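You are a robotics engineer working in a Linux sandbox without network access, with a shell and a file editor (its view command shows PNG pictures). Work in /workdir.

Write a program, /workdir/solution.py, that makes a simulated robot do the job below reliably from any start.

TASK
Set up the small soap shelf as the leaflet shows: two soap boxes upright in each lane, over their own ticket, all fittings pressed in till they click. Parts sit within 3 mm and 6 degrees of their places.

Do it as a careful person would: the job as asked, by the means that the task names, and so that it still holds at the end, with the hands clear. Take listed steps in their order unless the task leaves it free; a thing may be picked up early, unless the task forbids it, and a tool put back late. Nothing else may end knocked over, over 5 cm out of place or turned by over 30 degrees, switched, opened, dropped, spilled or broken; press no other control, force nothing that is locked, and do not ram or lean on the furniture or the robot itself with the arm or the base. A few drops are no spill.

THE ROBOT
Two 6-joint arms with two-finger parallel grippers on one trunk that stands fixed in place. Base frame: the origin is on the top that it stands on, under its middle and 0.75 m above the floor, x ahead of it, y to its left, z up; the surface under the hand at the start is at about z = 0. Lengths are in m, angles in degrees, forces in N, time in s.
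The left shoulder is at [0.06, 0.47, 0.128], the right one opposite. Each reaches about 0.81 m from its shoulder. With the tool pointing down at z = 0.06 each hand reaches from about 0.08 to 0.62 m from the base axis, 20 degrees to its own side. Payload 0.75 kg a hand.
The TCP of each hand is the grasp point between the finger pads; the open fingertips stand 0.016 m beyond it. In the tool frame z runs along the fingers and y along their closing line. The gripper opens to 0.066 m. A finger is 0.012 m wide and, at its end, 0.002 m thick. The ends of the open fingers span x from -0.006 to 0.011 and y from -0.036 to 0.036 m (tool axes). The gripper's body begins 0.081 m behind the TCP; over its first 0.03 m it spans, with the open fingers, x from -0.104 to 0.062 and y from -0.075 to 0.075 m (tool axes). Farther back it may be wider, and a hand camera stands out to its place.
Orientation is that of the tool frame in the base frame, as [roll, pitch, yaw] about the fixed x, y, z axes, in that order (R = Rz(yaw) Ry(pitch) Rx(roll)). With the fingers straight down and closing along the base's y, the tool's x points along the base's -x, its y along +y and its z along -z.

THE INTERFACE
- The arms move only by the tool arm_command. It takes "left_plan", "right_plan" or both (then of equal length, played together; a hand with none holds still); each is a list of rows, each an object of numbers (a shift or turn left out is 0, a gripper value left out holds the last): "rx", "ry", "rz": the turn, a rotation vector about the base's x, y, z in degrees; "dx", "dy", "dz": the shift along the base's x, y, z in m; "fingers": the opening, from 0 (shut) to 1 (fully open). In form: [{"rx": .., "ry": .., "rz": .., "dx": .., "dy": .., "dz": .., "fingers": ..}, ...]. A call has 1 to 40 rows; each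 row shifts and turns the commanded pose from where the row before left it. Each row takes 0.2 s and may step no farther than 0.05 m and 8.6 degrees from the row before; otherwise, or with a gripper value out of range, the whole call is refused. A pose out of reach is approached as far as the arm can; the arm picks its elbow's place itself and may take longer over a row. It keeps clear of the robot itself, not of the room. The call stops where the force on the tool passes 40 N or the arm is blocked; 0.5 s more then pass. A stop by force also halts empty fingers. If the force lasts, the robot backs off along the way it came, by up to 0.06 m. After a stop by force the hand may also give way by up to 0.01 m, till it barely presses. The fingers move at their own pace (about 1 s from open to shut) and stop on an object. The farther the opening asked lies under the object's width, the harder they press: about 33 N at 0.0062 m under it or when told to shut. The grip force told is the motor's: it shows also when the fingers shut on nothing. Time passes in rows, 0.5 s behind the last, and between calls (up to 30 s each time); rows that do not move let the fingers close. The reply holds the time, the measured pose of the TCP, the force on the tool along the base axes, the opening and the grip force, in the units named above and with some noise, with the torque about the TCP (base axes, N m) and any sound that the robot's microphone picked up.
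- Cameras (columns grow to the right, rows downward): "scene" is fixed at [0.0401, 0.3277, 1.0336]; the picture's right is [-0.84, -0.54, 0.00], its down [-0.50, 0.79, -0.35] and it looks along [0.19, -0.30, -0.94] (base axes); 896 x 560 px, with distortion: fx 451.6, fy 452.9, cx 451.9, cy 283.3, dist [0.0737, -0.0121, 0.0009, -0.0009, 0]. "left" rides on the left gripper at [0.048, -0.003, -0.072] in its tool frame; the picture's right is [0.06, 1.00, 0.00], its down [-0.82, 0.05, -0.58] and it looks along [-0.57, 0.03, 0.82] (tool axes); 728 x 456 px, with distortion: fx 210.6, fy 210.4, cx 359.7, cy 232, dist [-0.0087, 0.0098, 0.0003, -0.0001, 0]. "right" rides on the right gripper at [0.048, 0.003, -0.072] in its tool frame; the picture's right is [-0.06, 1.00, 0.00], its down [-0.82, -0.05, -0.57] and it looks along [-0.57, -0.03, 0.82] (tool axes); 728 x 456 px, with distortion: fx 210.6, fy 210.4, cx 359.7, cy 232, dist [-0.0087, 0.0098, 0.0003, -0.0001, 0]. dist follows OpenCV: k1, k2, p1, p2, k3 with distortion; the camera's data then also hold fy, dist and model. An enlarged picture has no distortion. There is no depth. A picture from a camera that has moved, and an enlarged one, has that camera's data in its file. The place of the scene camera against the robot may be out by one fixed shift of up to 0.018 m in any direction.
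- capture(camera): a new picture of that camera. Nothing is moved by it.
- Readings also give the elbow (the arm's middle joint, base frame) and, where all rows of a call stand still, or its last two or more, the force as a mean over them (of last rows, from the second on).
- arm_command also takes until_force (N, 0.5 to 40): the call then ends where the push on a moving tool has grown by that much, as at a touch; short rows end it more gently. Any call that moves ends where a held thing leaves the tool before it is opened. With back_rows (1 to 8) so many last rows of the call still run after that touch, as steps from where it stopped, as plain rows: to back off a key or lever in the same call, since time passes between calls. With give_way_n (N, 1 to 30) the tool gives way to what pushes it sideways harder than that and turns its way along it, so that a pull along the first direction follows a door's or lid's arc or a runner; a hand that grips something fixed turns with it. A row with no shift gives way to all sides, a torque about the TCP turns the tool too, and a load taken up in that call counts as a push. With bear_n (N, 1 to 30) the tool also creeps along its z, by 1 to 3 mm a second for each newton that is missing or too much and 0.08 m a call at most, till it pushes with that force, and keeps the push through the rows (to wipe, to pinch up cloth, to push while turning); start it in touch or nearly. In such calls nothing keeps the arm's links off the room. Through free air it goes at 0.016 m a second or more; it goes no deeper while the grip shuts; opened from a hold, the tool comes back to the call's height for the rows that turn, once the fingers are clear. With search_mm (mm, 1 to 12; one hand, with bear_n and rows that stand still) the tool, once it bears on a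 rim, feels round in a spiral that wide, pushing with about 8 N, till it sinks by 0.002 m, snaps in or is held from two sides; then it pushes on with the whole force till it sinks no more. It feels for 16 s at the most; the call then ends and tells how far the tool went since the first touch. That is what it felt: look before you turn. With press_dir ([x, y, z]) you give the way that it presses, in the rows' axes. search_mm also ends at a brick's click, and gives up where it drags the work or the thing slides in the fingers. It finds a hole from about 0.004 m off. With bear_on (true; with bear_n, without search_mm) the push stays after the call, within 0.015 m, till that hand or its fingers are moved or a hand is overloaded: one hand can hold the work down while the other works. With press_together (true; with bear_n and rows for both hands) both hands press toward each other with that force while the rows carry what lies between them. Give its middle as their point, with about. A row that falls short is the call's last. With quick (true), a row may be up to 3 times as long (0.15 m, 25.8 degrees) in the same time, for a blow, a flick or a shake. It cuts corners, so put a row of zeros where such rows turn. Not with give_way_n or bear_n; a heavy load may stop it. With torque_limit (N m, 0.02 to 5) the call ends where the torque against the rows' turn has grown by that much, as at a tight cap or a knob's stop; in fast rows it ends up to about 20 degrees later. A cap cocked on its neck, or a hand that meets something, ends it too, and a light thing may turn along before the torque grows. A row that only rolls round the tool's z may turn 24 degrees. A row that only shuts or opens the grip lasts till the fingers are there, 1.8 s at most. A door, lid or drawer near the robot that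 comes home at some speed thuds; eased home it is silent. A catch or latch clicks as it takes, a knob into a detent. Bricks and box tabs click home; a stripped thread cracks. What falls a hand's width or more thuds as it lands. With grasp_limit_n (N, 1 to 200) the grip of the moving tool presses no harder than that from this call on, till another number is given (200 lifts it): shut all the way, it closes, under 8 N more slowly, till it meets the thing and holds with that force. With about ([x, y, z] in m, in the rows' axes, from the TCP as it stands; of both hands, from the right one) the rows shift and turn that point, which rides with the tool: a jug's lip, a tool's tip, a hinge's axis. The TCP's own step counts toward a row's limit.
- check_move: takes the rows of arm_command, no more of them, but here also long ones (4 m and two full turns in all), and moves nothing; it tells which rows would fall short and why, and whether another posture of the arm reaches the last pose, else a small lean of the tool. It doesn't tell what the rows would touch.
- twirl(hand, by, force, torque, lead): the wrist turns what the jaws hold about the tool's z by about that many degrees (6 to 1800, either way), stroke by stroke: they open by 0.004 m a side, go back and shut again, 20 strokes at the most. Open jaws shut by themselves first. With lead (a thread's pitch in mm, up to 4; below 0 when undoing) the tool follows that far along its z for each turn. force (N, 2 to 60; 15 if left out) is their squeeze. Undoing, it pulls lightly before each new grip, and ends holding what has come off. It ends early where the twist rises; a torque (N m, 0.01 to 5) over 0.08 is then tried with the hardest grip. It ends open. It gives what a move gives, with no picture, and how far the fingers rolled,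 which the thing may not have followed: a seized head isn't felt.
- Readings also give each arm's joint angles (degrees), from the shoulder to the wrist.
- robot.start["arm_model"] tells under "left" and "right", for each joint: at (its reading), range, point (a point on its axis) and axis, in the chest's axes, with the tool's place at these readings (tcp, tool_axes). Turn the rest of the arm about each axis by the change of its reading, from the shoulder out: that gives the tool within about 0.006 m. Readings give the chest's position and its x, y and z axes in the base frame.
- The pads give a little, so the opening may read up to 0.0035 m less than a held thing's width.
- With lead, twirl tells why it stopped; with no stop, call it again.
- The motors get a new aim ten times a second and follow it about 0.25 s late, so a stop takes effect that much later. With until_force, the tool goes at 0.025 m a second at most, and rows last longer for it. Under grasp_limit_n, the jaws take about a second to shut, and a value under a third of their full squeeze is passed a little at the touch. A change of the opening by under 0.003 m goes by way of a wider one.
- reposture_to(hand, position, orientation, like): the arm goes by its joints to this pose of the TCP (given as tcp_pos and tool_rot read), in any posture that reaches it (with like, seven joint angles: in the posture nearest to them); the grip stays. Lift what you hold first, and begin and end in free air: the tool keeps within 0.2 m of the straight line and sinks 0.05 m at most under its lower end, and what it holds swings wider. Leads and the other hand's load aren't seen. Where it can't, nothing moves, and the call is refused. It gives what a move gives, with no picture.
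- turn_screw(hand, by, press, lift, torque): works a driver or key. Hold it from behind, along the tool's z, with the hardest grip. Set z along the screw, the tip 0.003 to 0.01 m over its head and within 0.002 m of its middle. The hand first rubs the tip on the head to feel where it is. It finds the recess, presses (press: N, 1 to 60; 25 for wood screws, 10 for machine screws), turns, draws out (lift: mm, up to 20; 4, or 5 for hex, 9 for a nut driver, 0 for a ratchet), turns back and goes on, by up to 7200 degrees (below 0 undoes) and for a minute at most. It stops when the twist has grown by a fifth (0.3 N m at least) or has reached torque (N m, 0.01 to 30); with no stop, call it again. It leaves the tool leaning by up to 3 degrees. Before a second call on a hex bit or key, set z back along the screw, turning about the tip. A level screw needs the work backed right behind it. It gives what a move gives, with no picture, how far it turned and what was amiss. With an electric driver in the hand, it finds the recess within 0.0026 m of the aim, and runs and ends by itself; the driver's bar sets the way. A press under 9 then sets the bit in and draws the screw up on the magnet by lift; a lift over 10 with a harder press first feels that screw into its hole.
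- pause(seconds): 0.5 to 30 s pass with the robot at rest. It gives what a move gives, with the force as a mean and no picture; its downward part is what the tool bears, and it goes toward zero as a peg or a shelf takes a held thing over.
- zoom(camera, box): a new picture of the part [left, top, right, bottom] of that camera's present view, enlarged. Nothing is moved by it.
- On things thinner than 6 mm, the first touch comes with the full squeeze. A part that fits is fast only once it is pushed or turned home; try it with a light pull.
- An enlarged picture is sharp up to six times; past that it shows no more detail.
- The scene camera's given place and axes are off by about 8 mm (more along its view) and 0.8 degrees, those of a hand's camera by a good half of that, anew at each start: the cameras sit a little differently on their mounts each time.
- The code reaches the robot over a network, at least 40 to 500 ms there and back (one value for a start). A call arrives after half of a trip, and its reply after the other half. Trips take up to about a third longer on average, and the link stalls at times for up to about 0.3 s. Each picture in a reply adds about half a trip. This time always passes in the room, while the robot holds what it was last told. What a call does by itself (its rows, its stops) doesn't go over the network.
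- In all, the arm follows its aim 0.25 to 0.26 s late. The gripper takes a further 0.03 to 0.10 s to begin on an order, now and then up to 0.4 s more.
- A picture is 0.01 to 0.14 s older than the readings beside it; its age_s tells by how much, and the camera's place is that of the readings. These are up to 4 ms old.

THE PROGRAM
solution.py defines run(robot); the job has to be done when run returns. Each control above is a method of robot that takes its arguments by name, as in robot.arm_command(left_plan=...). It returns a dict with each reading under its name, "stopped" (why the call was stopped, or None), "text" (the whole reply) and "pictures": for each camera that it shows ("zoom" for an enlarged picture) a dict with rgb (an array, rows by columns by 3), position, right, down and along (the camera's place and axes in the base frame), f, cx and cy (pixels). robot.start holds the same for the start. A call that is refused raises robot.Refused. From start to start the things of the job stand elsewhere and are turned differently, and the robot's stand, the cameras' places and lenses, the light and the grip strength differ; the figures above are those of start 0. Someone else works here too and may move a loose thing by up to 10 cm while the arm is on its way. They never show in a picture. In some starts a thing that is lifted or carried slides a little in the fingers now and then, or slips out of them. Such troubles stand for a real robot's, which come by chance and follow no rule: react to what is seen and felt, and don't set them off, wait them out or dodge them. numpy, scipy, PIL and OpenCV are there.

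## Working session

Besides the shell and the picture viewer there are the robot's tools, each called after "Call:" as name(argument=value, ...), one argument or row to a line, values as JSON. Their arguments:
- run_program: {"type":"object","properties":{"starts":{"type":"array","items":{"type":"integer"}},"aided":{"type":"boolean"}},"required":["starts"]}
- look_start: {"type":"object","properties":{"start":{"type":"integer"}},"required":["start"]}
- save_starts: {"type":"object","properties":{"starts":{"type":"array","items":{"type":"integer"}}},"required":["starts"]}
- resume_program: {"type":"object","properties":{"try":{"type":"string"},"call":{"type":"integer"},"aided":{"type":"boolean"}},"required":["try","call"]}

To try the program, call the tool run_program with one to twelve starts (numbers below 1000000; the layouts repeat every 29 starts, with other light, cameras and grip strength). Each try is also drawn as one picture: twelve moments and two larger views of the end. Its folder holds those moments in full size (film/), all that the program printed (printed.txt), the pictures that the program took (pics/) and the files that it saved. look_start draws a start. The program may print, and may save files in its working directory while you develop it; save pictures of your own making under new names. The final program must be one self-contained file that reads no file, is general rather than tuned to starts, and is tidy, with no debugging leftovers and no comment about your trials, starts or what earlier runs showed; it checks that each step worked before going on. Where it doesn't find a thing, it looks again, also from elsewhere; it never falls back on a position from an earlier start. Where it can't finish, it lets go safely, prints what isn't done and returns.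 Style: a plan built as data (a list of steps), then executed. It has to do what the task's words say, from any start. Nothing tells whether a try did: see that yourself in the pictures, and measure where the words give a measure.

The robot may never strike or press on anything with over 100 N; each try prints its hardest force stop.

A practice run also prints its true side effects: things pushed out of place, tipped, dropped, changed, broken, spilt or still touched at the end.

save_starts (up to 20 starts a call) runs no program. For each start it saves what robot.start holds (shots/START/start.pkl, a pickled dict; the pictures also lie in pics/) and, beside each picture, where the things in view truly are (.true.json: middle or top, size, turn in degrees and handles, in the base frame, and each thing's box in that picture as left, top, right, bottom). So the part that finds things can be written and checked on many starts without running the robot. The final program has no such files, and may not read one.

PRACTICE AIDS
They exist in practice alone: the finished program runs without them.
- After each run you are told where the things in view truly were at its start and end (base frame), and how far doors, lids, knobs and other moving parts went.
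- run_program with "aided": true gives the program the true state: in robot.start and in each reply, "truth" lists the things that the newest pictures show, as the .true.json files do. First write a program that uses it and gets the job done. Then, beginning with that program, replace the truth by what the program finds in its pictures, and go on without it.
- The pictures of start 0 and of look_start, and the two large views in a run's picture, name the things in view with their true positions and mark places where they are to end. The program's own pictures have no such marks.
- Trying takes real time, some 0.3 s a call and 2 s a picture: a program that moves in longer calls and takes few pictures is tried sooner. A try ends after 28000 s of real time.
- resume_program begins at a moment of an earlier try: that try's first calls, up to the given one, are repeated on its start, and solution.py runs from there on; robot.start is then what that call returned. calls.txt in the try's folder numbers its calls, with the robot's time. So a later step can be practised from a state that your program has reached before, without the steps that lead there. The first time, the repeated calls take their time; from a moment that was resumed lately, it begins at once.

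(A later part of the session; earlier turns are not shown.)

```bash
cd /workdir; cat src/c_vision.py src/d_arm.py
```

```text
# ---------------------------------------------------------------- pictures

TABLE = (-0.15, -0.09)
HUES = {"blue": (137, 28, 0.08), "lavender": (65, 28, 0.15), "red": (-2, 20, 0.2),
        "orange": (-51, 14, 0.2), "yellow": (-78, 5, 0.28), "olive": (-100, 10, 0.18)}


class View:
    """A picture without distortion, with the pose of the camera that took it."""

    def __init__(self, picture, balance=(1, 1, 1)):
        rgb = np.ascontiguousarray(picture["rgb"])
        self.focal = np.array([picture["f"], picture.get("fy", picture["f"])], float)
        self.centre = np.array([picture["cx"], picture["cy"]], float) - 0.5
        if "dist" in picture:
            lens = np.c_[np.diag(np.r_[self.focal, 1])[:, :2], np.r_[self.centre, 1]]
            rgb = cv2.undistort(rgb, lens, np.array(picture["dist"], float))
        self.rgb = cv2.GaussianBlur(rgb.astype(np.float32), (0, 0), 0.6) * np.float32(balance)
        self.size = np.array(rgb.shape[1::-1])
        axes = np.array([picture[k] for k in ("right", "down", "along")], float).T
        self.pose = pose(picture["position"], Rotation.from_matrix(axes).as_matrix())
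        self.blind = self.empty = rgb.max(2) == 0
        self.maps, self.masks = {}, {}

    def pixels(self, points):
        """Where points given in the camera's frame show."""
        return points[..., :2] / np.maximum(points[..., 2:], 0.005) * self.focal + self.centre

    def project(self, points):
        return self.pixels(apply(inverse(self.pose), points))

    def rays(self, pixels):
        xy = (np.asarray(pixels, float) - self.centre) / self.focal
        return np.concatenate([xy, np.ones(xy.shape[:-1] + (1,))], -1) @ self.pose[:3, :3].T

    def ground(self, pixels, height=0.0):
        """The points at some height that show at these pixels."""
        rays = self.rays(pixels)
        return self.pose[:3, 3] + rays * (height - self.pose[2, 3]) / np.minimum(rays[..., 2:], -0.02)

    def sees(self, pixels):
        inside = ((pixels > 2) & (pixels < self.size - 3)).all(-1)
        return inside & ~pick_pixels(self.blind, pixels)

    def paint(self, bodies, corner=(0, 0), size=None, scale=1.0):
        """The silhouette of some placed shapes, as a mask of the picture or of a window in it."""
        mask = np.zeros((self.size if size is None else size)[::-1], np.uint8)
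        for shape, placed in bodies:
            to_camera = inverse(self.pose) @ placed
            for solid in shape.solids:
                corners = ahead(apply(to_camera, solid.corners))
                if len(corners):
                    spots = (self.pixels(corners) + 0.5 - corner) * scale - 0.5
                    cv2.fillConvexPoly(mask, cv2.convexHull(np.int32(spots * 16)), 1, shift=4)
        return mask

    def map(self, colour):
        if colour not in self.maps:
            self.maps[colour] = likeness(self.rgb, colour)
        return self.maps[colour]

    def mask(self, colour):
        if colour not in self.masks:
            self.masks[colour] = coloured(self.rgb, colour)
        return self.masks[colour] & ~self.blind


def ahead(corners, near=0.01):
    """The corners of a convex solid, cut off just in front of the camera."""
    front, back = corners[corners[:, 2] > near], corners[corners[:, 2] <= near]
    if not len(back):
        return front
    share = (front[:, None, 2:] - near) / (front[:, None, 2:] - back[:, 2:])
    return np.vstack([front, (front[:, None] + (back - front[:, None]) * share).reshape(-1, 3)])


def pick_pixels(image, pixels):
    at = np.clip(np.rint(pixels), 0, np.array(image.shape[1::-1]) - 1).astype(int)
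    return image[at[..., 1], at[..., 0]]


def sample(image, pixels):
    return cv2.remap(image, pixels.astype(np.float32), None, cv2.INTER_LINEAR,
                     borderMode=cv2.BORDER_REPLICATE)


def chroma(rgb):
    """Red and blue against green, which shade leaves alone."""
    level = np.log(rgb + np.float32(4))
    return level[..., 0] - level[..., 1], level[..., 2] - level[..., 1]


def white_balance(rgb):
    """Gains that give the table, which fills much of the picture, its own colour."""
    red, blue = chroma(rgb.astype(np.float32))
    table = (rgb[..., 1] > 50) & (abs(red + 0.22) < 0.16) & (abs(blue + 0.12) < 0.16)
    if table.mean() < 0.03:
        return np.ones(3)
    return np.exp([TABLE[0] - np.median(red[table]), 0, TABLE[1] - np.median(blue[table])])


def likeness(rgb, colour):
    """A map that is higher on things of this colour than on what lies round them."""
    level = np.log(rgb.sum(2) + 15)
    if colour == "bright":
        return level * 1.2
    red, blue = chroma(rgb)
    if colour == "white":
        return level * 1.2 + np.clip(red + 0.5 * blue, -0.3, 0) * 4
    hue, half, least = HUES[colour]
    turned = (red + 0.07 + 1j * (blue + 0.05)) * np.complex64(np.exp(-1j * hue * DEG))
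    strong = np.clip(turned.real / least - 1, 0, 1)
    aside = np.abs(turned.imag) - turned.real * np.float32(np.tan(half * DEG))
    return strong * np.clip(1 - aside / 0.05, 0, 1) * np.clip((rgb.max(2) - 18) / 15, 0, 1)


def coloured(rgb, colour):
    """The pixels that have this colour."""
    if colour in HUES:
        return likeness(rgb, colour) > 0.4
    red, blue = chroma(rgb)
    if colour == "table":
        return (red < -0.075) & (red > -0.33) & (abs(blue - 0.6 * red) < 0.075)
    return (abs(red) < 0.07) & (abs(blue + 0.07) < 0.075) & (rgb[..., 1] > 75)


def grown(mask, pixels):
    return cv2.dilate(np.uint8(mask), np.ones((2 * pixels + 1,) * 2, np.uint8)) > 0


# ---------------------------------------------------------------- fitting shapes to edges

@dataclass
class Fit:
    pose: np.ndarray          # of the thing, in the frame of the view's pose
    support: float            # share of its visible outline that was found
    count: int                # outline points found
    weight: np.ndarray        # information about a twist in the thing's own frame


def outline_in(view, traces, placed, hiders):
    """The visible outline: points and outward directions in the thing's frame, and their colours.

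    Other things hide it where they stand in front, or behind it in its own colour."""
    eye = apply(inverse(placed), view.pose[:3, 3])
    found = [(point, out, np.full(len(point), colour)) for point, out, colour in traces(eye)]
    point, out, colour = (np.concatenate(column) for column in zip(*found))
    world = apply(placed, point)
    keep = view.sees(view.project(world))
    for other in hiders:
        back = inverse(other.pose)
        origin = apply(back, view.pose[:3, 3])
        rays = apply(back, world[keep]) - origin
        begins = other.kind.shape.entry(origin, rays, 0.7 * MM)
        keep[keep] = np.where(colour[keep] == other.kind.colour, np.isinf(begins),
                              begins > 1 - 1.5 * MM / np.linalg.norm(rays, axis=1))
    return point[keep], out[keep], colour[keep]


def image_normals(view, to_camera, point, out):
    """Pixels of outline points, the edge's unit normal there and pixels per metre along it."""
    at = apply(to_camera, point)
    plane = unit(np.cross(at, np.cross(out @ to_camera[:3, :3].T, at)))
    normal = unit(plane[:, :2] / view.focal)
    return view.pixels(at), normal, view.focal[0] / np.maximum(at[:, 2], 0.01)


def find_edges(view, pixels, normal, colours, reach):
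    """How far along each normal the colour falls off, and whether it clearly does."""
    steps = np.arange(-reach - 2.5, reach + 2.6, 0.5)
    line = pixels[:, None] + normal[:, None] * steps[:, None]
    side = normal[:, None, ::-1] * [1, -1]
    fall = np.zeros((len(pixels), len(steps) - 4))
    for colour in set(colours):
        rows = colours == colour
        values = sum(sample(view.map(colour), line[rows] + k * side[rows]) for k in (-1, 0, 1)) / 3
        fall[rows] = values[:, :-4] - values[:, 4:]
    rgb = sum(sample(view.rgb, line + k * side) for k in (-1, 0, 1))
    contrast = np.linalg.norm(rgb[:, :-4] - rgb[:, 4:], axis=2)
    steps = steps[2:-2]
    peak = (fall >= np.roll(fall, 1, 1)) & (fall >= np.roll(fall, -1, 1)) & (np.abs(steps) <= reach)
    merit = peak * np.minimum(fall, 0.5) * (1 - 0.6 * (steps / (reach + 1.5)) ** 2)
    merit *= view.sees(line[:, 2:-2])
    best = merit.argmax(1)
    rows = np.arange(len(best))
    clear = merit[rows, best] > 0.07
    near = np.abs(np.arange(len(steps)) - best[:, None]) <= 2
    best = np.clip((contrast * near * (fall > 0)).argmax(1), 1, len(steps) - 2)
    left, mid, right = (contrast[rows, best + k] for k in (-1, 0, 1))
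    nudge = np.clip(0.5 * (left - right) / np.minimum(left - 2 * mid + right, -1e-6), -0.5, 0.5)
    return steps[best] + 0.5 * nudge, clear


def pixel_rates(view, to_camera, point, normal):
    """How far each point moves along its normal (pixels) for a twist in the thing's frame."""
    at = apply(to_camera, point)
    scaled = normal * view.focal / at[:, 2:]
    rate = np.c_[scaled, -(scaled * at[:, :2]).sum(1) / at[:, 2]] @ to_camera[:3, :3]
    return np.c_[rate, np.cross(point, rate)]


def spread(shift, turn, frame=None, about=(0, 0, 0)):
    """Information for these deviations along and about the axes of frame, turning about a point."""
    sigma = np.r_[np.broadcast_to(shift, 3), np.broadcast_to(turn, 3)]
    axes = np.eye(3) if frame is None else frame
    change = np.kron(np.eye(2), axes)
    change[:3, 3:] = axes @ np.cross(np.eye(3), about).T
    return change.T @ np.diag(sigma ** -2.0) @ change


def fit_edges(view, traces, start, prior, hiders=(), reaches=(5, 3, 2, 1.2, 0.8), expected=None):
    """Refine a pose so that the outline meets the picture's edges; reaches are in mm."""
    placed, expected = start, start if expected is None else expected
    result = Fit(start, 0.0, 0, np.zeros((6, 6)))
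    for reach in reaches:
        point, out, colours = outline_in(view, traces, placed, hiders)
        if len(point) < 12:
            return Fit(start, 0.0, 0, np.zeros((6, 6)))
        to_camera = inverse(view.pose) @ placed
        pixels, normal, scale = image_normals(view, to_camera, point, out)
        reach = float(np.ceil(np.clip(reach * MM * np.median(scale), 2, 40)))
        offset, clear = find_edges(view, pixels, normal, colours, reach)
        edge = pixels + normal * offset[:, None]
        for width in np.array([1.5, 1.0, 0.7, 0.6]) * reach + 0.3:
            to_camera = inverse(view.pose) @ placed
            error = ((edge - view.pixels(apply(to_camera, point))) * normal).sum(1)
            trust = clear * np.maximum(1 - (error / width) ** 2, 0) ** 2
            rates = pixel_rates(view, to_camera, point, normal)
            noise = 1.0 + 0.5 * reach
            weight = (rates.T * trust) @ rates / noise ** 2
            pull = (rates.T * trust) @ error / noise ** 2 + prior @ to_twist(inverse(placed) @ expected)
            placed = placed @ from_twist(np.linalg.solve(weight + prior, pull))
        met = clear & (np.abs(error) < np.maximum(1.0, 0.4 * MM * scale))
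        result = Fit(placed, met.mean(), int(met.sum()), weight)
    return result


def slide_to_edges(views, traces, start, hiders=(), reach=20 * MM, turn=6 * DEG, step=1.5 * MM):
    """The level shift and turn of a pose that best lays its outline on the pictures' edges."""
    probes = []
    for view in views:
        point, out, colours = outline_in(view, traces, start, hiders)
        every = len(point) * len(views) // 300 + 1
        for colour in set(colours[::every]):
            own = np.flatnonzero(colours[::every] == colour) * every
            _, normal, scale = image_normals(view, inverse(view.pose) @ start, point[own], out[own])
            probes.append((view, view.map(colour), apply(start, point[own]),
                           normal * np.maximum(1.5, 0.7 * step * scale)[:, None]))
    if not probes:
        return start
    points = np.vstack([probe[2] for probe in probes])
    pivot = points.mean(0)
    arm = np.linalg.norm(points - pivot, axis=1).max()
    steps = np.arange(-round(reach / step), round(reach / step) + 1) * step
    grid = np.array([(x, y, 0) for x in steps for y in steps if np.hypot(x, y) <= reach * 1.01])
    best = (-np.inf, start)
    for angle in np.linspace(-turn, turn, 2 * int(np.ceil(turn * arm / step / 1.5)) + 1):
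        turned = pose(pivot, rot_z(angle)) @ pose(-pivot)
        score, shifts = np.zeros(len(grid)), grid @ rot_z(yaw_of(start) + angle).T
        for view, levels, world, across in probes:
            at = view.project(apply(turned, world)[None] + shifts[:, None])
            fall = sample(levels, at - across) - sample(levels, at + across)
            score += (np.clip(fall, -0.6, 0.6) * view.sees(at)).sum(1)
        k = score.argmax()
        if score[k] > best[0]:
            best = (score[k], pose(shifts[k]) @ turned @ start)
    return best[1]
# ---------------------------------------------------------------- an arm

class Trouble(Exception):
    """Something did not go as it should; the step is tried again."""


SHOULDER = np.array([0.06, 0.47, 0.128])
UPPER_ARM, FOREARM, HAND = np.array([0.05955, 0, 0.3]), 0.3, 0.1997
TOOL_AXES = rot_y(np.pi / 2)
LOWEST = np.array([-25, -45, 26, -100, 15, -168]) * DEG
HIGHEST = np.array([140, 66, 165, 100, 120, 168]) * DEG
STIFFNESS = np.array([43, 265, 227, 10, 37, 10])                  # N m per radian
FULL_OPENING, FINGERTIP = 66, 16                                  # mm
TIPS = np.array([3.75, 0, FINGERTIP]) * MM                        # their middle, in the tool's frame
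PARKED = np.array([12, -8, 84, 0, 104, 0]) * DEG
BODY = [block(both(26), both(76), (-116, -81)), block((26, 64), both(12), (-98, -70)),
        block((-104, -26), both(32), (-150, -81)), block(both(38), both(38), (-235, -116))]


def finger(opening, side, grow=0.0):
    sections = ((FINGERTIP + grow, -1.5, 9, 0, 2), (-34, -18.5, 20, 4, 23), (-56, -27, 24, 6, 29),
                (-81, -22, 18, 8, 29))
    return Solid([(x, side * (opening / 2 + y), z) for z, back, front, inner, outer in sections
                  for x in (back - grow, front + grow) for y in (inner - grow, outer + grow)])


@functools.lru_cache(None)
def fingers(opening, grow=0.0):
    return Shape([finger(opening, side, grow) for side in (-1, 1)], spacing=4 * MM)


@functools.lru_cache(None)
def gripper(opening):
    return Shape(fingers(opening).solids + BODY, spacing=5 * MM)


def pointing_down(yaw, tilt=0.0, lean=0.0):
    """Tool axes with the camera facing yaw, and the fingers tilted that way and leant aside."""
    return rot_z(yaw) @ rot_y(-tilt) @ rot_x(lean) @ np.diag([-1.0, 1, -1])


def dead_band(q):
    """The motor aims at which weight and friction leave an arm at rest: their middle and half range."""
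    lever = UPPER_ARM[2] * math.sin(q[1] + 0.2) + FOREARM * math.sin(q[1] + q[2])
    return (q - np.array([0, 3.8 * lever, 0, 0, 0, 0]) * DEG,
            np.array([0.15, 0.23 + 1.8 * lever, 0.42, 0.1, 0.18, 0.13]) * DEG)


class Arm:
    """Joint angles here are true ones: the readings plus the offsets that calibration finds."""

    def __init__(self, robot, side):
        self.robot, self.side = robot, side
        self.sign = 1 if side == "right" else -1
        self.shoulder = SHOULDER * [1, -self.sign, 1]
        self.given_mount = pose(rotation=rot_z(0.06 * self.sign)) @ pose(
            (0.0476, 0, -0.0723), rot_z(np.pi / 2) @ rot_x(-35.1 * DEG))
        self.mount, self.offsets = self.given_mount, np.zeros(6)
        self.gains = np.ones(3)
        self.note(robot.start)
        self.aim = dead_band(self.read)[0]

    # kinematics

    def elbow(self, q):
        """The elbow's axis, and the corner where the upper arm bends towards it."""
        turn = rot_z(self.sign * q[0]) @ rot_y(q[1])
        return self.shoulder + turn @ UPPER_ARM, self.shoulder + turn[:, 2] * UPPER_ARM[2]

    def forward(self, q):
        turn = rot_z(self.sign * q[0]) @ rot_y(q[1])
        elbow = self.shoulder + turn @ UPPER_ARM
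        turn = turn @ rot_y(q[2] - np.pi / 2)
        wrist = elbow + turn[:, 0] * FOREARM
        turn = turn @ rot_x(self.sign * q[3]) @ rot_y(q[4]) @ rot_x(self.sign * q[5])
        return pose(wrist + turn[:, 0] * HAND, turn @ TOOL_AXES)

    def backward(self, tool):
        axes = tool[:3, :3] @ TOOL_AXES.T
        x, y, z = tool[:3, 3] - axes[:, 0] * HAND - self.shoulder
        upper, bend = math.hypot(*UPPER_ARM[::2]), math.atan2(*UPPER_ARM[::2])
        far = min(max(math.sqrt(x * x + y * y + z * z), 0.02), upper + FOREARM - 1e-9)
        shoulder = (math.atan2(math.hypot(x, y), z) - bend
                    - math.acos((upper ** 2 + far ** 2 - FOREARM ** 2) / (2 * upper * far)))
        elbow = bend + math.acos((far ** 2 - upper ** 2 - FOREARM ** 2) / (2 * upper * FOREARM))
        waist = math.atan2(y, x)
        m = (rot_z(waist) @ rot_y(shoulder + elbow - np.pi / 2)).T @ axes
        return np.array([self.sign * waist, shoulder, elbow, self.sign * math.atan2(m[1, 0], -m[2, 0]),
                         math.acos(min(m[0, 0], 1)), self.sign * math.atan2(m[0, 1], m[0, 2])])

    def spare(self, q):
        """How far a posture is from the nearest joint limit; below zero beyond it."""
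        read = q - self.offsets
        return min((read - LOWEST).min(), (HIGHEST - read).min())

    def posture(self, tool):
        q = self.backward(tool)
        if self.spare(q) < -5 * DEG:
            raise Trouble(f"out of the {self.side} arm's reach")
        return q

    def jacobian(self, q):
        here = self.forward(q)
        moved = [self.forward(q + step) for step in np.eye(6) * 1e-5]
        return np.array([np.r_[m[:3, 3] - here[:3, 3], turn_between(here, m)] for m in moved]).T / 1e-5

    # readings

    def note(self, reply):
        self.reply = reply
        turn = Rotation.from_euler("xyz", reply[self.side + "_tool_rot"], degrees=True)
        self.read = self.backward(pose(reply[self.side + "_tcp_pos"], turn.as_matrix()))
        self.force = np.array(reply[self.side + "_force"])
        self.opening = reply[self.side + "_gripper_width"] / MM

    @property
    def joints(self):
        return self.read + self.offsets

    @property
    def tool(self):
        return self.forward(self.joints)

    def look(self):
        view = View(self.robot.capture(camera=self.side)["pictures"][self.side], self.gains)
        view.read = self.read = self.backward(view.pose @ inverse(self.given_mount))
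        view.arm, view.opening = self, self.opening
        self.locate(view)
        return view

    def locate(self, view):
        """Give a picture its true pose, and blind it where the fingers are."""
        view.tool = self.forward(view.read + self.offsets)
        view.pose = view.tool @ self.mount
        grow = 5.0 if self.mount is self.given_mount else 1.5
        view.blind = view.empty | (view.paint([(fingers(round(view.opening), grow), view.tool)]) > 0)

    # moves

    def rows(self, aims, pace):
        rows, last = [], self.forward(self.aim)
        for begin, end in zip([self.aim] + aims, aims):
            for count in itertools.count(max(1, int(np.abs(end - begin).max() / (12 * DEG)))):
                poses = [last] + [self.forward(begin + (end - begin) * (k + 1) / count)
                                  for k in range(count)]
                steps = np.array([np.r_[b[:3, 3] - a[:3, 3], turn_between(a, b) / DEG]
                                  for a, b in zip(poses, poses[1:])])
                if (np.linalg.norm(steps[:, :3], axis=1).max() <= pace
                        and np.linalg.norm(steps[:, 3:], axis=1).max() <= 8.4):
                    break
            rows += [dict(zip(("dx", "dy", "dz", "rx", "ry", "rz"), map(float, s))) for s in steps]
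            last = poses[-1]
        return rows

    def command(self, rows, **options):
        """Play rows; tell what was heard."""
        heard = ""
        for first in range(0, len(rows), 40):
            plan = {self.side + "_plan": rows[first:first + 40]}
            self.note(self.robot.arm_command(**plan, **options))
            heard += self.reply["text"].partition("heard:")[2]
            if self.reply["stopped"]:
                self.aim = self.read
                raise Trouble(f"the {self.side} arm stopped: {self.reply['stopped']}")
        return heard

    def go(self, path, opening=None, pace=0.04, touching=False):
        """Move through some postures; tell what was heard."""
        at, aims = self.read, []
        middle, half = dead_band(at)
        slack = np.clip((self.aim - middle) / half, -1, 1)
        for q in path:
            step = q - self.offsets - at
            moves = np.abs(step) > 0.08 * DEG
            at, slack = at + step * moves, np.where(moves, np.sign(step), slack)
            middle, half = dead_band(at)
            aims.append(middle + half * slack)
        rows = self.rows(aims, pace) + [{"dz": 0.0}] * (3 if pace > 0.03 else 1)
        if opening is not None:
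            rows[0]["fingers"] = opening / FULL_OPENING
        heard = self.command(rows)
        self.aim = aims[-1] if touching else aims[-1] + 0.6 * (self.read - at)
        return heard

    def push(self, force):
        """Aim deeper against something, so that the force on it grows straight down."""
        aim = self.aim - self.jacobian(self.joints)[2] * force / STIFFNESS
        heard = self.command(self.rows([aim], 0.005))
        self.aim = aim
        return heard

    def relax(self):
        """Stop pushing, without moving."""
        aim = dead_band(self.read)[0]
        self.command(self.rows([aim], 0.015))
        self.aim = aim

    def line(self, *goals, start=None):
        """The postures along straight lines through some tool poses."""
        path, last = [], self.tool if start is None else start
        for goal in goals:
            count = int(apart(last, goal)[0] / 0.02) + 1
            path += [self.posture(between(last, goal, (k + 1) / count)) for k in range(count)]
            last = goal
        return path

    def settle(self, goal, within=1.0 * MM, tries=3):
        """Correct the hand's place until it reads as the goal."""
        for _ in range(tries):
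            shift, turn = apart(self.tool, goal)
            if shift < within and turn < within / MM * 0.7 * DEG:
                break
            self.go([self.posture(goal)], pace=0.025)

    def set_fingers(self, opening, **options):
        return self.command([{"fingers": opening / FULL_OPENING}], **options)
```

```bash
cd /workdir; cat src/e_base.py src/f_find.py src/g_world.py
```

```text
# ---------------------------------------------------------------- the base, and calibration by it

def locate_base(view, guess, reach, slots=SLOTS, hiders=()):
    """Fit the base in one picture, starting from a guess that may be off by reach."""
    traces = base_traces(slots)
    if reach > 4 * MM:
        guess = slide_to_edges([view], traces, guess, hiders, reach, min(reach * 4, 8 * DEG),
                               max(reach / 12, 1.5 * MM))
    reaches = (8, 6, 4, 3, 2, 1.2, 0.8) if reach > 15 * MM else (3, 2, 1.2, 0.8)
    eye = apply(inverse(guess), view.pose[:3, 3])
    return fit_edges(view, traces, guess, spread(reach / 2, reach * 2, about=eye), hiders, reaches)


def search_base(views):
    """The empty base's pose, by matching its pattern to the pictures as seen from above."""
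    cell = 4 * MM
    grid = np.stack(np.meshgrid(np.arange(-0.12, 0.76, cell), np.arange(-0.6, 0.6, cell), [DECK * MM],
                                indexing="ij"), -1)[:, :, 0]
    u, v = np.abs(np.mgrid[-47:48, -47:48] * cell / MM)
    pattern = np.float32((u < 164) & (v < 94)) - 2 * ((u < 152) & (v < 82))
    u, v = np.mgrid[-47:48, -47:48] * cell / MM
    for middle_u, middle_v, wide, long in SLOTS:
        pattern[(abs(u - middle_u) < wide / 2) & (abs(v - middle_v) < long / 2)] = 1.5
    pattern = np.float32(pattern - pattern.sum() / np.count_nonzero(pattern) * (pattern != 0))
    turned = {yaw: cv2.warpAffine(pattern, cv2.getRotationMatrix2D((47, 47), yaw, 1), (95, 95))
              for yaw in range(0, 360, 5)}
    matches = []
    for view in views:
        pixels = view.project(grid)
        level = sample(view.map("bright"), pixels)
        seen = view.sees(pixels) & (np.linalg.norm(grid - view.pose[:3, 3], axis=-1) < 0.5)
        around = cv2.blur(level * seen, (15, 15)) / (cv2.blur(np.float32(seen), (15, 15)) + 1e-3)
        relief = np.float32(np.clip((level - around) * 4, -1, 1) * seen)
        scores = {yaw: cv2.filter2D(relief, -1, kernel) for yaw, kernel in turned.items()}
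        yaw = max(scores, key=lambda angle: scores[angle].max())
        x, y, _ = grid.reshape(-1, 3)[scores[yaw].argmax()]
        matches.append((scores[yaw].max(), view, flat(x, y, yaw * DEG)))
    fits = [locate_base(view, guess @ flat(0, 0, turn), 24 * MM)
            for _, view, guess in sorted(matches, key=lambda m: -m[0])[:3] for turn in (0, np.pi)]
    best = max(fits, key=lambda fit: fit.count * fit.support ** 3)
    if best.support < 0.7:
        raise Trouble("the base is not to be seen")
    return flat(*best.pose[:2, 3], yaw_of(best.pose))


def calibrate(arms, base, sightings):
    """Set the arms' joint offsets and camera mounts so that all sightings of the base agree.

    A sighting is a picture, the base's pose in its camera and a weight. Returns the base's pose."""
    scale = np.r_[np.tile([3 * DEG] * 6 + [3 * MM] * 3 + [0.5 * DEG] * 3, 2), 0.1, 0.1, 0.5]

    def misses(values):
        values = values * scale
        for arm, own in zip(arms, values[:24].reshape(2, 12)):
            arm.offsets, arm.mount = own[:6], arm.given_mount @ from_twist(own[6:])
        placed = base @ flat(*values[24:])
        return np.array([weight @ to_twist(inverse(
            view.arm.forward(view.read + view.arm.offsets) @ view.arm.mount @ seen) @ placed)
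            for view, seen, weight in sightings]), placed

    def residuals(values):
        miss = misses(values)[0]
        return np.r_[(miss / (1 + (miss ** 2).sum(1, keepdims=True) / 30) ** 0.25).ravel(), values]

    return misses(least_squares(residuals, np.zeros(27), max_nfev=25).x)[1]


def sighting(view, fit):
    eye = apply(inverse(fit.pose), view.pose[:3, 3])
    doubt = (np.linalg.inv(fit.weight / 4 + spread(0.1, 1.0))
             + np.linalg.inv(spread(0.7 * MM, 0.15 * DEG, about=eye)))
    return view, inverse(view.pose) @ fit.pose, np.linalg.cholesky(np.linalg.inv(doubt)).T
# ---------------------------------------------------------------- finding loose parts

def nearest_views(views, point, count=8):
    """The pictures that show a point from nearest."""
    near = sorted((view for view in views if view.sees(view.project(point))),
                  key=lambda view: np.linalg.norm(view.pose[:3, 3] - point))
    return [view for view in near[:count] if np.linalg.norm(view.pose[:3, 3] - point) < 0.55]


def blobs(view, colour, fixed, things):
    """Patches of a colour that nothing known explains, each with how promising it is."""
    unknown = ~grown(view.paint([thing.body for thing in things] + fixed * (colour == "white")), 3)
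    patch = cv2.morphologyEx(np.uint8(view.mask(colour) & unknown), cv2.MORPH_CLOSE, np.ones((3, 3)))
    count, labels, stats, centres = cv2.connectedComponentsWithStats(patch)
    for k in np.flatnonzero(stats[1:, 4] > 25) + 1:
        at = view.ground(centres[k], 0.02)
        far = np.linalg.norm(at - view.pose[:3, 3])
        pixel = far / view.focal[0] * view.rays(centres[k]).dot(view.rays(centres[k])) ** -0.75
        free = all(shape.distance(apply(inverse(placed), at + (0, 0, 0.01))) > 0 for shape, placed in fixed)
        if free and far < 0.5 and 1e-4 < stats[k, 4] * pixel ** 2 < 0.012:
            blob = labels == k
            round_it = view.mask("table")[grown(blob, 5) & ~grown(blob, 2)].mean()
            if round_it > 0.15:
                yield round_it - 2 * far, view, blob, centres[k]


def guesses(view, blob, centre, kinds, count=4):
    """The things whose silhouettes fit a blob best."""
    x, y, wide, high = cv2.boundingRect(np.uint8(blob))
    half = int(0.9 * max(wide, high)) + 6
    corner, scale = np.int32(centre) - half, 32 / half
    window = np.array([[scale, 0, 0], [0, scale, 0]]) - np.c_[np.zeros((2, 2)), (corner - 0.5) * scale + 0.5]
    own, table = (cv2.warpAffine(np.float32(m), window, (64, 64)) for m in (blob, view.mask("table")))
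    found = []
    for kind in kinds:
        for rest in kind.rests:
            middle = apply(rest, kind.shape.middle)
            at = view.ground(centre, middle[2])
            options = []
            for yaw in np.arange(0, 180 if kind.two_faced and rest is kind.rests[0] else 360, 12) * DEG:
                placed = flat(*at[:2], yaw) @ pose(middle * (-1, -1, 0)) @ rest
                shade = np.float32(view.paint([(kind.shape, placed)], corner, (64, 64), scale))
                hit, miss = (cv2.matchTemplate(np.pad(m, 10), shade, cv2.TM_CCORR) for m in (own, table))
                overlap = hit / (own.sum() + 0.7 * miss + 0.3 * (shade.sum() - hit))
                row, column = np.unravel_index(overlap.argmax(), overlap.shape)
                moved = view.ground(centre + (np.array([column, row]) - 10) / scale, middle[2]) - at
                options.append((overlap.max(), Thing(kind, shifted(placed, moved))))
            values = np.array([value for value, _ in options])
            peaks = (values >= np.roll(values, 1)) & (values >= np.roll(values, -1))
            found += [(value + 0.08 * (rest is kind.rests[0]), thing)
                      for (value, thing), peak in zip(options, peaks) if peak and value > 0.45]
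    return [thing for _, thing in sorted(found, key=lambda item: -item[0])[:count]]


def agreement(views, thing, others, unseen=0.0):
    """How well the pictures bear a thing out, from 0 to 1; near to unseen where others hide it."""
    near = [other.body for other in others if np.linalg.norm(other.middle - thing.middle) < 0.2]
    scores, weights = [], []
    for view in views:
        pixels = view.project(apply(thing.pose, thing.kind.shape.corners))
        low, high = np.clip(np.int32([pixels.min(0) - 12, pixels.max(0) + 12]), 0, view.size)
        if (high - low).min() < 4:
            continue
        window = np.s_[low[1]:high[1], low[0]:high[0]]
        far = np.linalg.norm(thing.middle - view.pose[:3, 3])
        shown = ~view.blind[window] & ~grown(view.paint(near, low, high - low), 1)
        shade = view.paint([thing.body], low, high - low) > 0
        step = int(np.clip(MM * view.focal[0] / far, 1, 3))
        inside, ring = shade & shown, grown(shade, 4 * step) & ~grown(shade, step) & shown
        if inside.sum() > 20 and ring.any():
            own, table = view.mask(thing.kind.colour)[window], view.mask("table")[window]
            hit, miss = own[inside].mean(), table[inside].mean()
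            scores.append(hit / (0.3 + 0.7 * (hit + miss)) * (1 - 0.8 * own[ring].mean()))
            weights.append(inside.sum() / shade.sum() / far)
    return (np.dot(scores, weights) + 0.5 * unseen) / (sum(weights) + 0.5)


def best_guess(views, patch, kinds, things):
    """The thing that explains a blob best in all the pictures, and its score."""
    best = (0.0, None)
    for thing in guesses(*patch, kinds):
        near = nearest_views(views, thing.middle)
        if agreement(near, thing, things) > 0.2:
            for reach, turn, step in ((21, 12, 3), (9, 3, 1.5)):
                thing.pose = slide_to_edges(near, thing.kind.traces, thing.pose, (),
                                            reach * MM, turn * DEG, step * MM)
            score = agreement(near, thing, things) + 0.03 * thing.upright
            best = max(best, (score, thing), key=lambda item: item[0])
    return best


def wanting(things):
    return [kind for kind in KINDS if sum(thing.kind is kind for thing in things) < kind.count]


def find_things(views, fixed, others, least=0.65):
    """The parts that the pictures show besides the others, each with its score."""
    found, doubtful = {}, {}

    def keep(thing, score):
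        if all(gap(thing.body, body) > -5 * MM for body in fixed + [t.body for t in [*others, *found]]):
            found[thing] = score

    for colour in dict.fromkeys(kind.colour for kind in KINDS):
        patches = [patch for view in views for patch in blobs(view, colour, fixed, others)]
        tried = np.zeros((0, 3))
        for _, view, blob, centre in sorted(patches, key=lambda patch: -patch[0]):
            things, at = [*others, *found], view.ground(centre, 0.02)
            if (grown(view.paint([thing.body for thing in things]), 3)[blob].mean() > 0.5
                    or (np.linalg.norm(tried - at, axis=1) < 0.05).sum() > 3):
                continue
            score, thing = best_guess(views, (view, blob, centre),
                                      [kind for kind in KINDS if kind.colour == colour], things)
            if score > 0.86:
                keep(thing, score)
            else:
                tried = np.vstack([tried, at])
                if score > least:
                    doubtful[thing] = score
    for thing in sorted(doubtful, key=doubtful.get, reverse=True):
        things = [*others, *found]
        if thing.kind in wanting(things) and agreement(nearest_views(views, thing.middle), thing, things) > least:
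            keep(thing, doubtful[thing])
    return found
# ---------------------------------------------------------------- what stands on the table

CELL = 5 * MM
CELL_X, CELL_Y = np.arange(-0.06, 0.86, CELL), np.arange(-0.7, 0.86, CELL)
CELLS = np.stack(np.meshgrid(CELL_X, CELL_Y, [0.0], indexing="ij"), -1)[:, :, 0]
STAND = Shape(
    [prism(arc((0, 0), 55, 0, 315, 8), (0, 60), 2), block((-200, 32), both(32), (0, 600))]
    + [solid for y in both(SHOULDER[1] / MM) for solid in (
        prism(arc((SHOULDER[0] / MM, y), 108, 22.5, 337.5, 8), (0, 22), 2),
        prism(arc((SHOULDER[0] / MM, y), 66, 22.5, 337.5, 8), (0, 160), 2))], spacing=12 * MM)


def room(back, left, foot, span):
    """The two walls, and the leaflet that leans back from its foot (mm)."""
    return Shape([block((back, back + 100), (-900, left), (0, 700)),
                  block((-300, back), (left, left + 100), (0, 700)),
                  prism([(foot, 0), (foot + 140, 265), (back, 265), (back, 0)], span, 1)], spacing=12 * MM)


def table_counts(views, points):
    """In how many pictures the table shows at each point, or behind it."""
    counts = np.zeros(points.shape[:-1], int)
    for view in views:
        pixels = view.project(points)
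        near = np.linalg.norm(points - view.pose[:3, 3], axis=-1) < 0.7
        counts += near & view.sees(pixels) & pick_pixels(~grown(~view.mask("table"), 1), pixels)
    return counts


def bare_cells(views):
    return cv2.morphologyEx(np.uint8(table_counts(views, CELLS) > 0), cv2.MORPH_OPEN, np.ones((3, 3))) > 0


class World:
    """The room, the base and the parts, as far as they are known."""

    def __init__(self):
        self.room = room(630, 585, 440, (-300, 350))        # the space that is safe until it is seen
        self.base, self.things = None, []
        self.clutter = np.zeros((0, 3))

    @property
    def fixed(self):
        base = [] if self.base is None else [(BASE, self.base)]
        return [(self.room, np.eye(4)), (STAND, np.eye(4))] + base

    @property
    def loose(self):
        return [thing for thing in self.things if not thing.fitted]

    def near(self, point, besides=None, reach=0.2):
        return [thing for thing in self.things
                if thing is not besides and np.linalg.norm(thing.middle - point) < reach]

    def add(self, thing):
        """Take in a part that is found late, and so was taken for clutter."""
        self.things.append(thing)
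        self.clutter = self.clutter[thing.kind.shape.distance(apply(inverse(thing.pose), self.clutter)) > 0.03]

    def having(self, things):
        other = copy.copy(self)
        other.things = things
        return other

    def at_turn_of(self, kind):
        """The last step for a kind of part, and the world as it will be by then."""
        index = max(k for k, step in enumerate(PLAN) if step.kind is kind)
        left = [thing for thing in self.loose if any(step.kind is thing.kind for step in PLAN[index:])]
        return PLAN[index], self.having(
            left + [Thing(step.kind, self.base @ step.seat, True) for step in PLAN[:index]])

    def measure_room(self, views):
        """The walls and the leaflet stand where the bare table ends."""
        bare = bare_cells(views)
        left = np.median(np.where(bare, CELL_Y, 0).max(1)[(CELL_X > 0.25) & (CELL_X < 0.6)])
        ends = np.where(bare, CELL_X[:, None], 0).max(0)
        within = (CELL_Y > -0.45) & (CELL_Y < left - 0.05)
        back = np.percentile(ends[within], 75)
        short = np.r_[0, within & (ends < back - 0.1), 0]
        runs = np.flatnonzero(np.diff(short)).reshape(-1, 2)
        first, last = max(runs, key=lambda run: run[1] - run[0], default=(0, 1))
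        self.room = room(back / MM, left / MM, np.percentile(ends[first:last], 70) / MM,
                         CELL_Y[[first, last]] / MM)

    def measure_clutter(self, views):
        """Whatever else hides the table stands as high as no view of the table passes."""
        bodies = self.fixed + [thing.body for thing in self.things]
        hidden = np.zeros(CELLS.shape[:2], int)
        for view in views:
            pixels = view.project(CELLS)
            hidden += view.sees(pixels) & ~pick_pixels(grown(view.paint(bodies), 3), pixels)
        spots = CELLS[cv2.morphologyEx(np.uint8((hidden > 1) & ~bare_cells(views)), cv2.MORPH_OPEN,
                                       np.ones((2, 2))) > 0]
        for shape, placed in bodies:
            spots = spots[shape.distance(apply(inverse(placed), spots + (0, 0, CELL))) > 0.02]
        columns = spots[:, None] + np.arange(0, 0.15, CELL)[:, None] * (0, 0, 1)
        self.clutter = columns[np.cumsum(table_counts(views, columns), 1) == 0]

    def clearance(self, body, ignore=None, table=True):
        """How much room a placed shape has beyond the margin that each neighbour calls for."""
        shape, placed = body
        margins = zip(self.fixed, (10 * MM, 8 * MM, 1 * MM))
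        margins = [*margins, *((thing.body, (1 if thing.fitted else 4) * MM)
                               for thing in self.things if thing is not ignore)]
        least = min(gap(body, other) - margin for other, margin in margins)
        if table:
            least = min(least, apply(placed, shape.corners)[:, 2].min() - 2 * MM)
        near = self.clutter[(np.abs(self.clutter - placed[:3, 3]) < 0.2).all(1)]
        return min(least, shape.nearest(apply(inverse(placed), near), 0.03) - 6 * MM)

    def arm_clearance(self, arm, q, opening, ignore=None, held=None):
        """The same for an arm, whose gripper must also keep off its links.

        With held, the part that is ignored is in the hand, at that pose in the tool's frame."""
        tool, (elbow, corner) = arm.forward(q), arm.elbow(q)
        wrist = tool[:3, 3] - tool[:3, 2] * HAND
        links = np.vstack([np.linspace(arm.shoulder, elbow, 10),
                           np.linspace(elbow, wrist + unit(elbow - wrist) * 0.105, 8)])
        hand = gripper(opening)
        bodies = [(hand, tool)] + ([] if held is None else [(ignore.kind.shape, tool @ held)])
        return min(*(self.clearance(body, ignore) for body in bodies),
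                   self.room.nearest(np.r_[links, [corner]], 0.1) - 0.045,
                   hand.nearest(apply(inverse(tool), links), 0.1) - 0.025)
```

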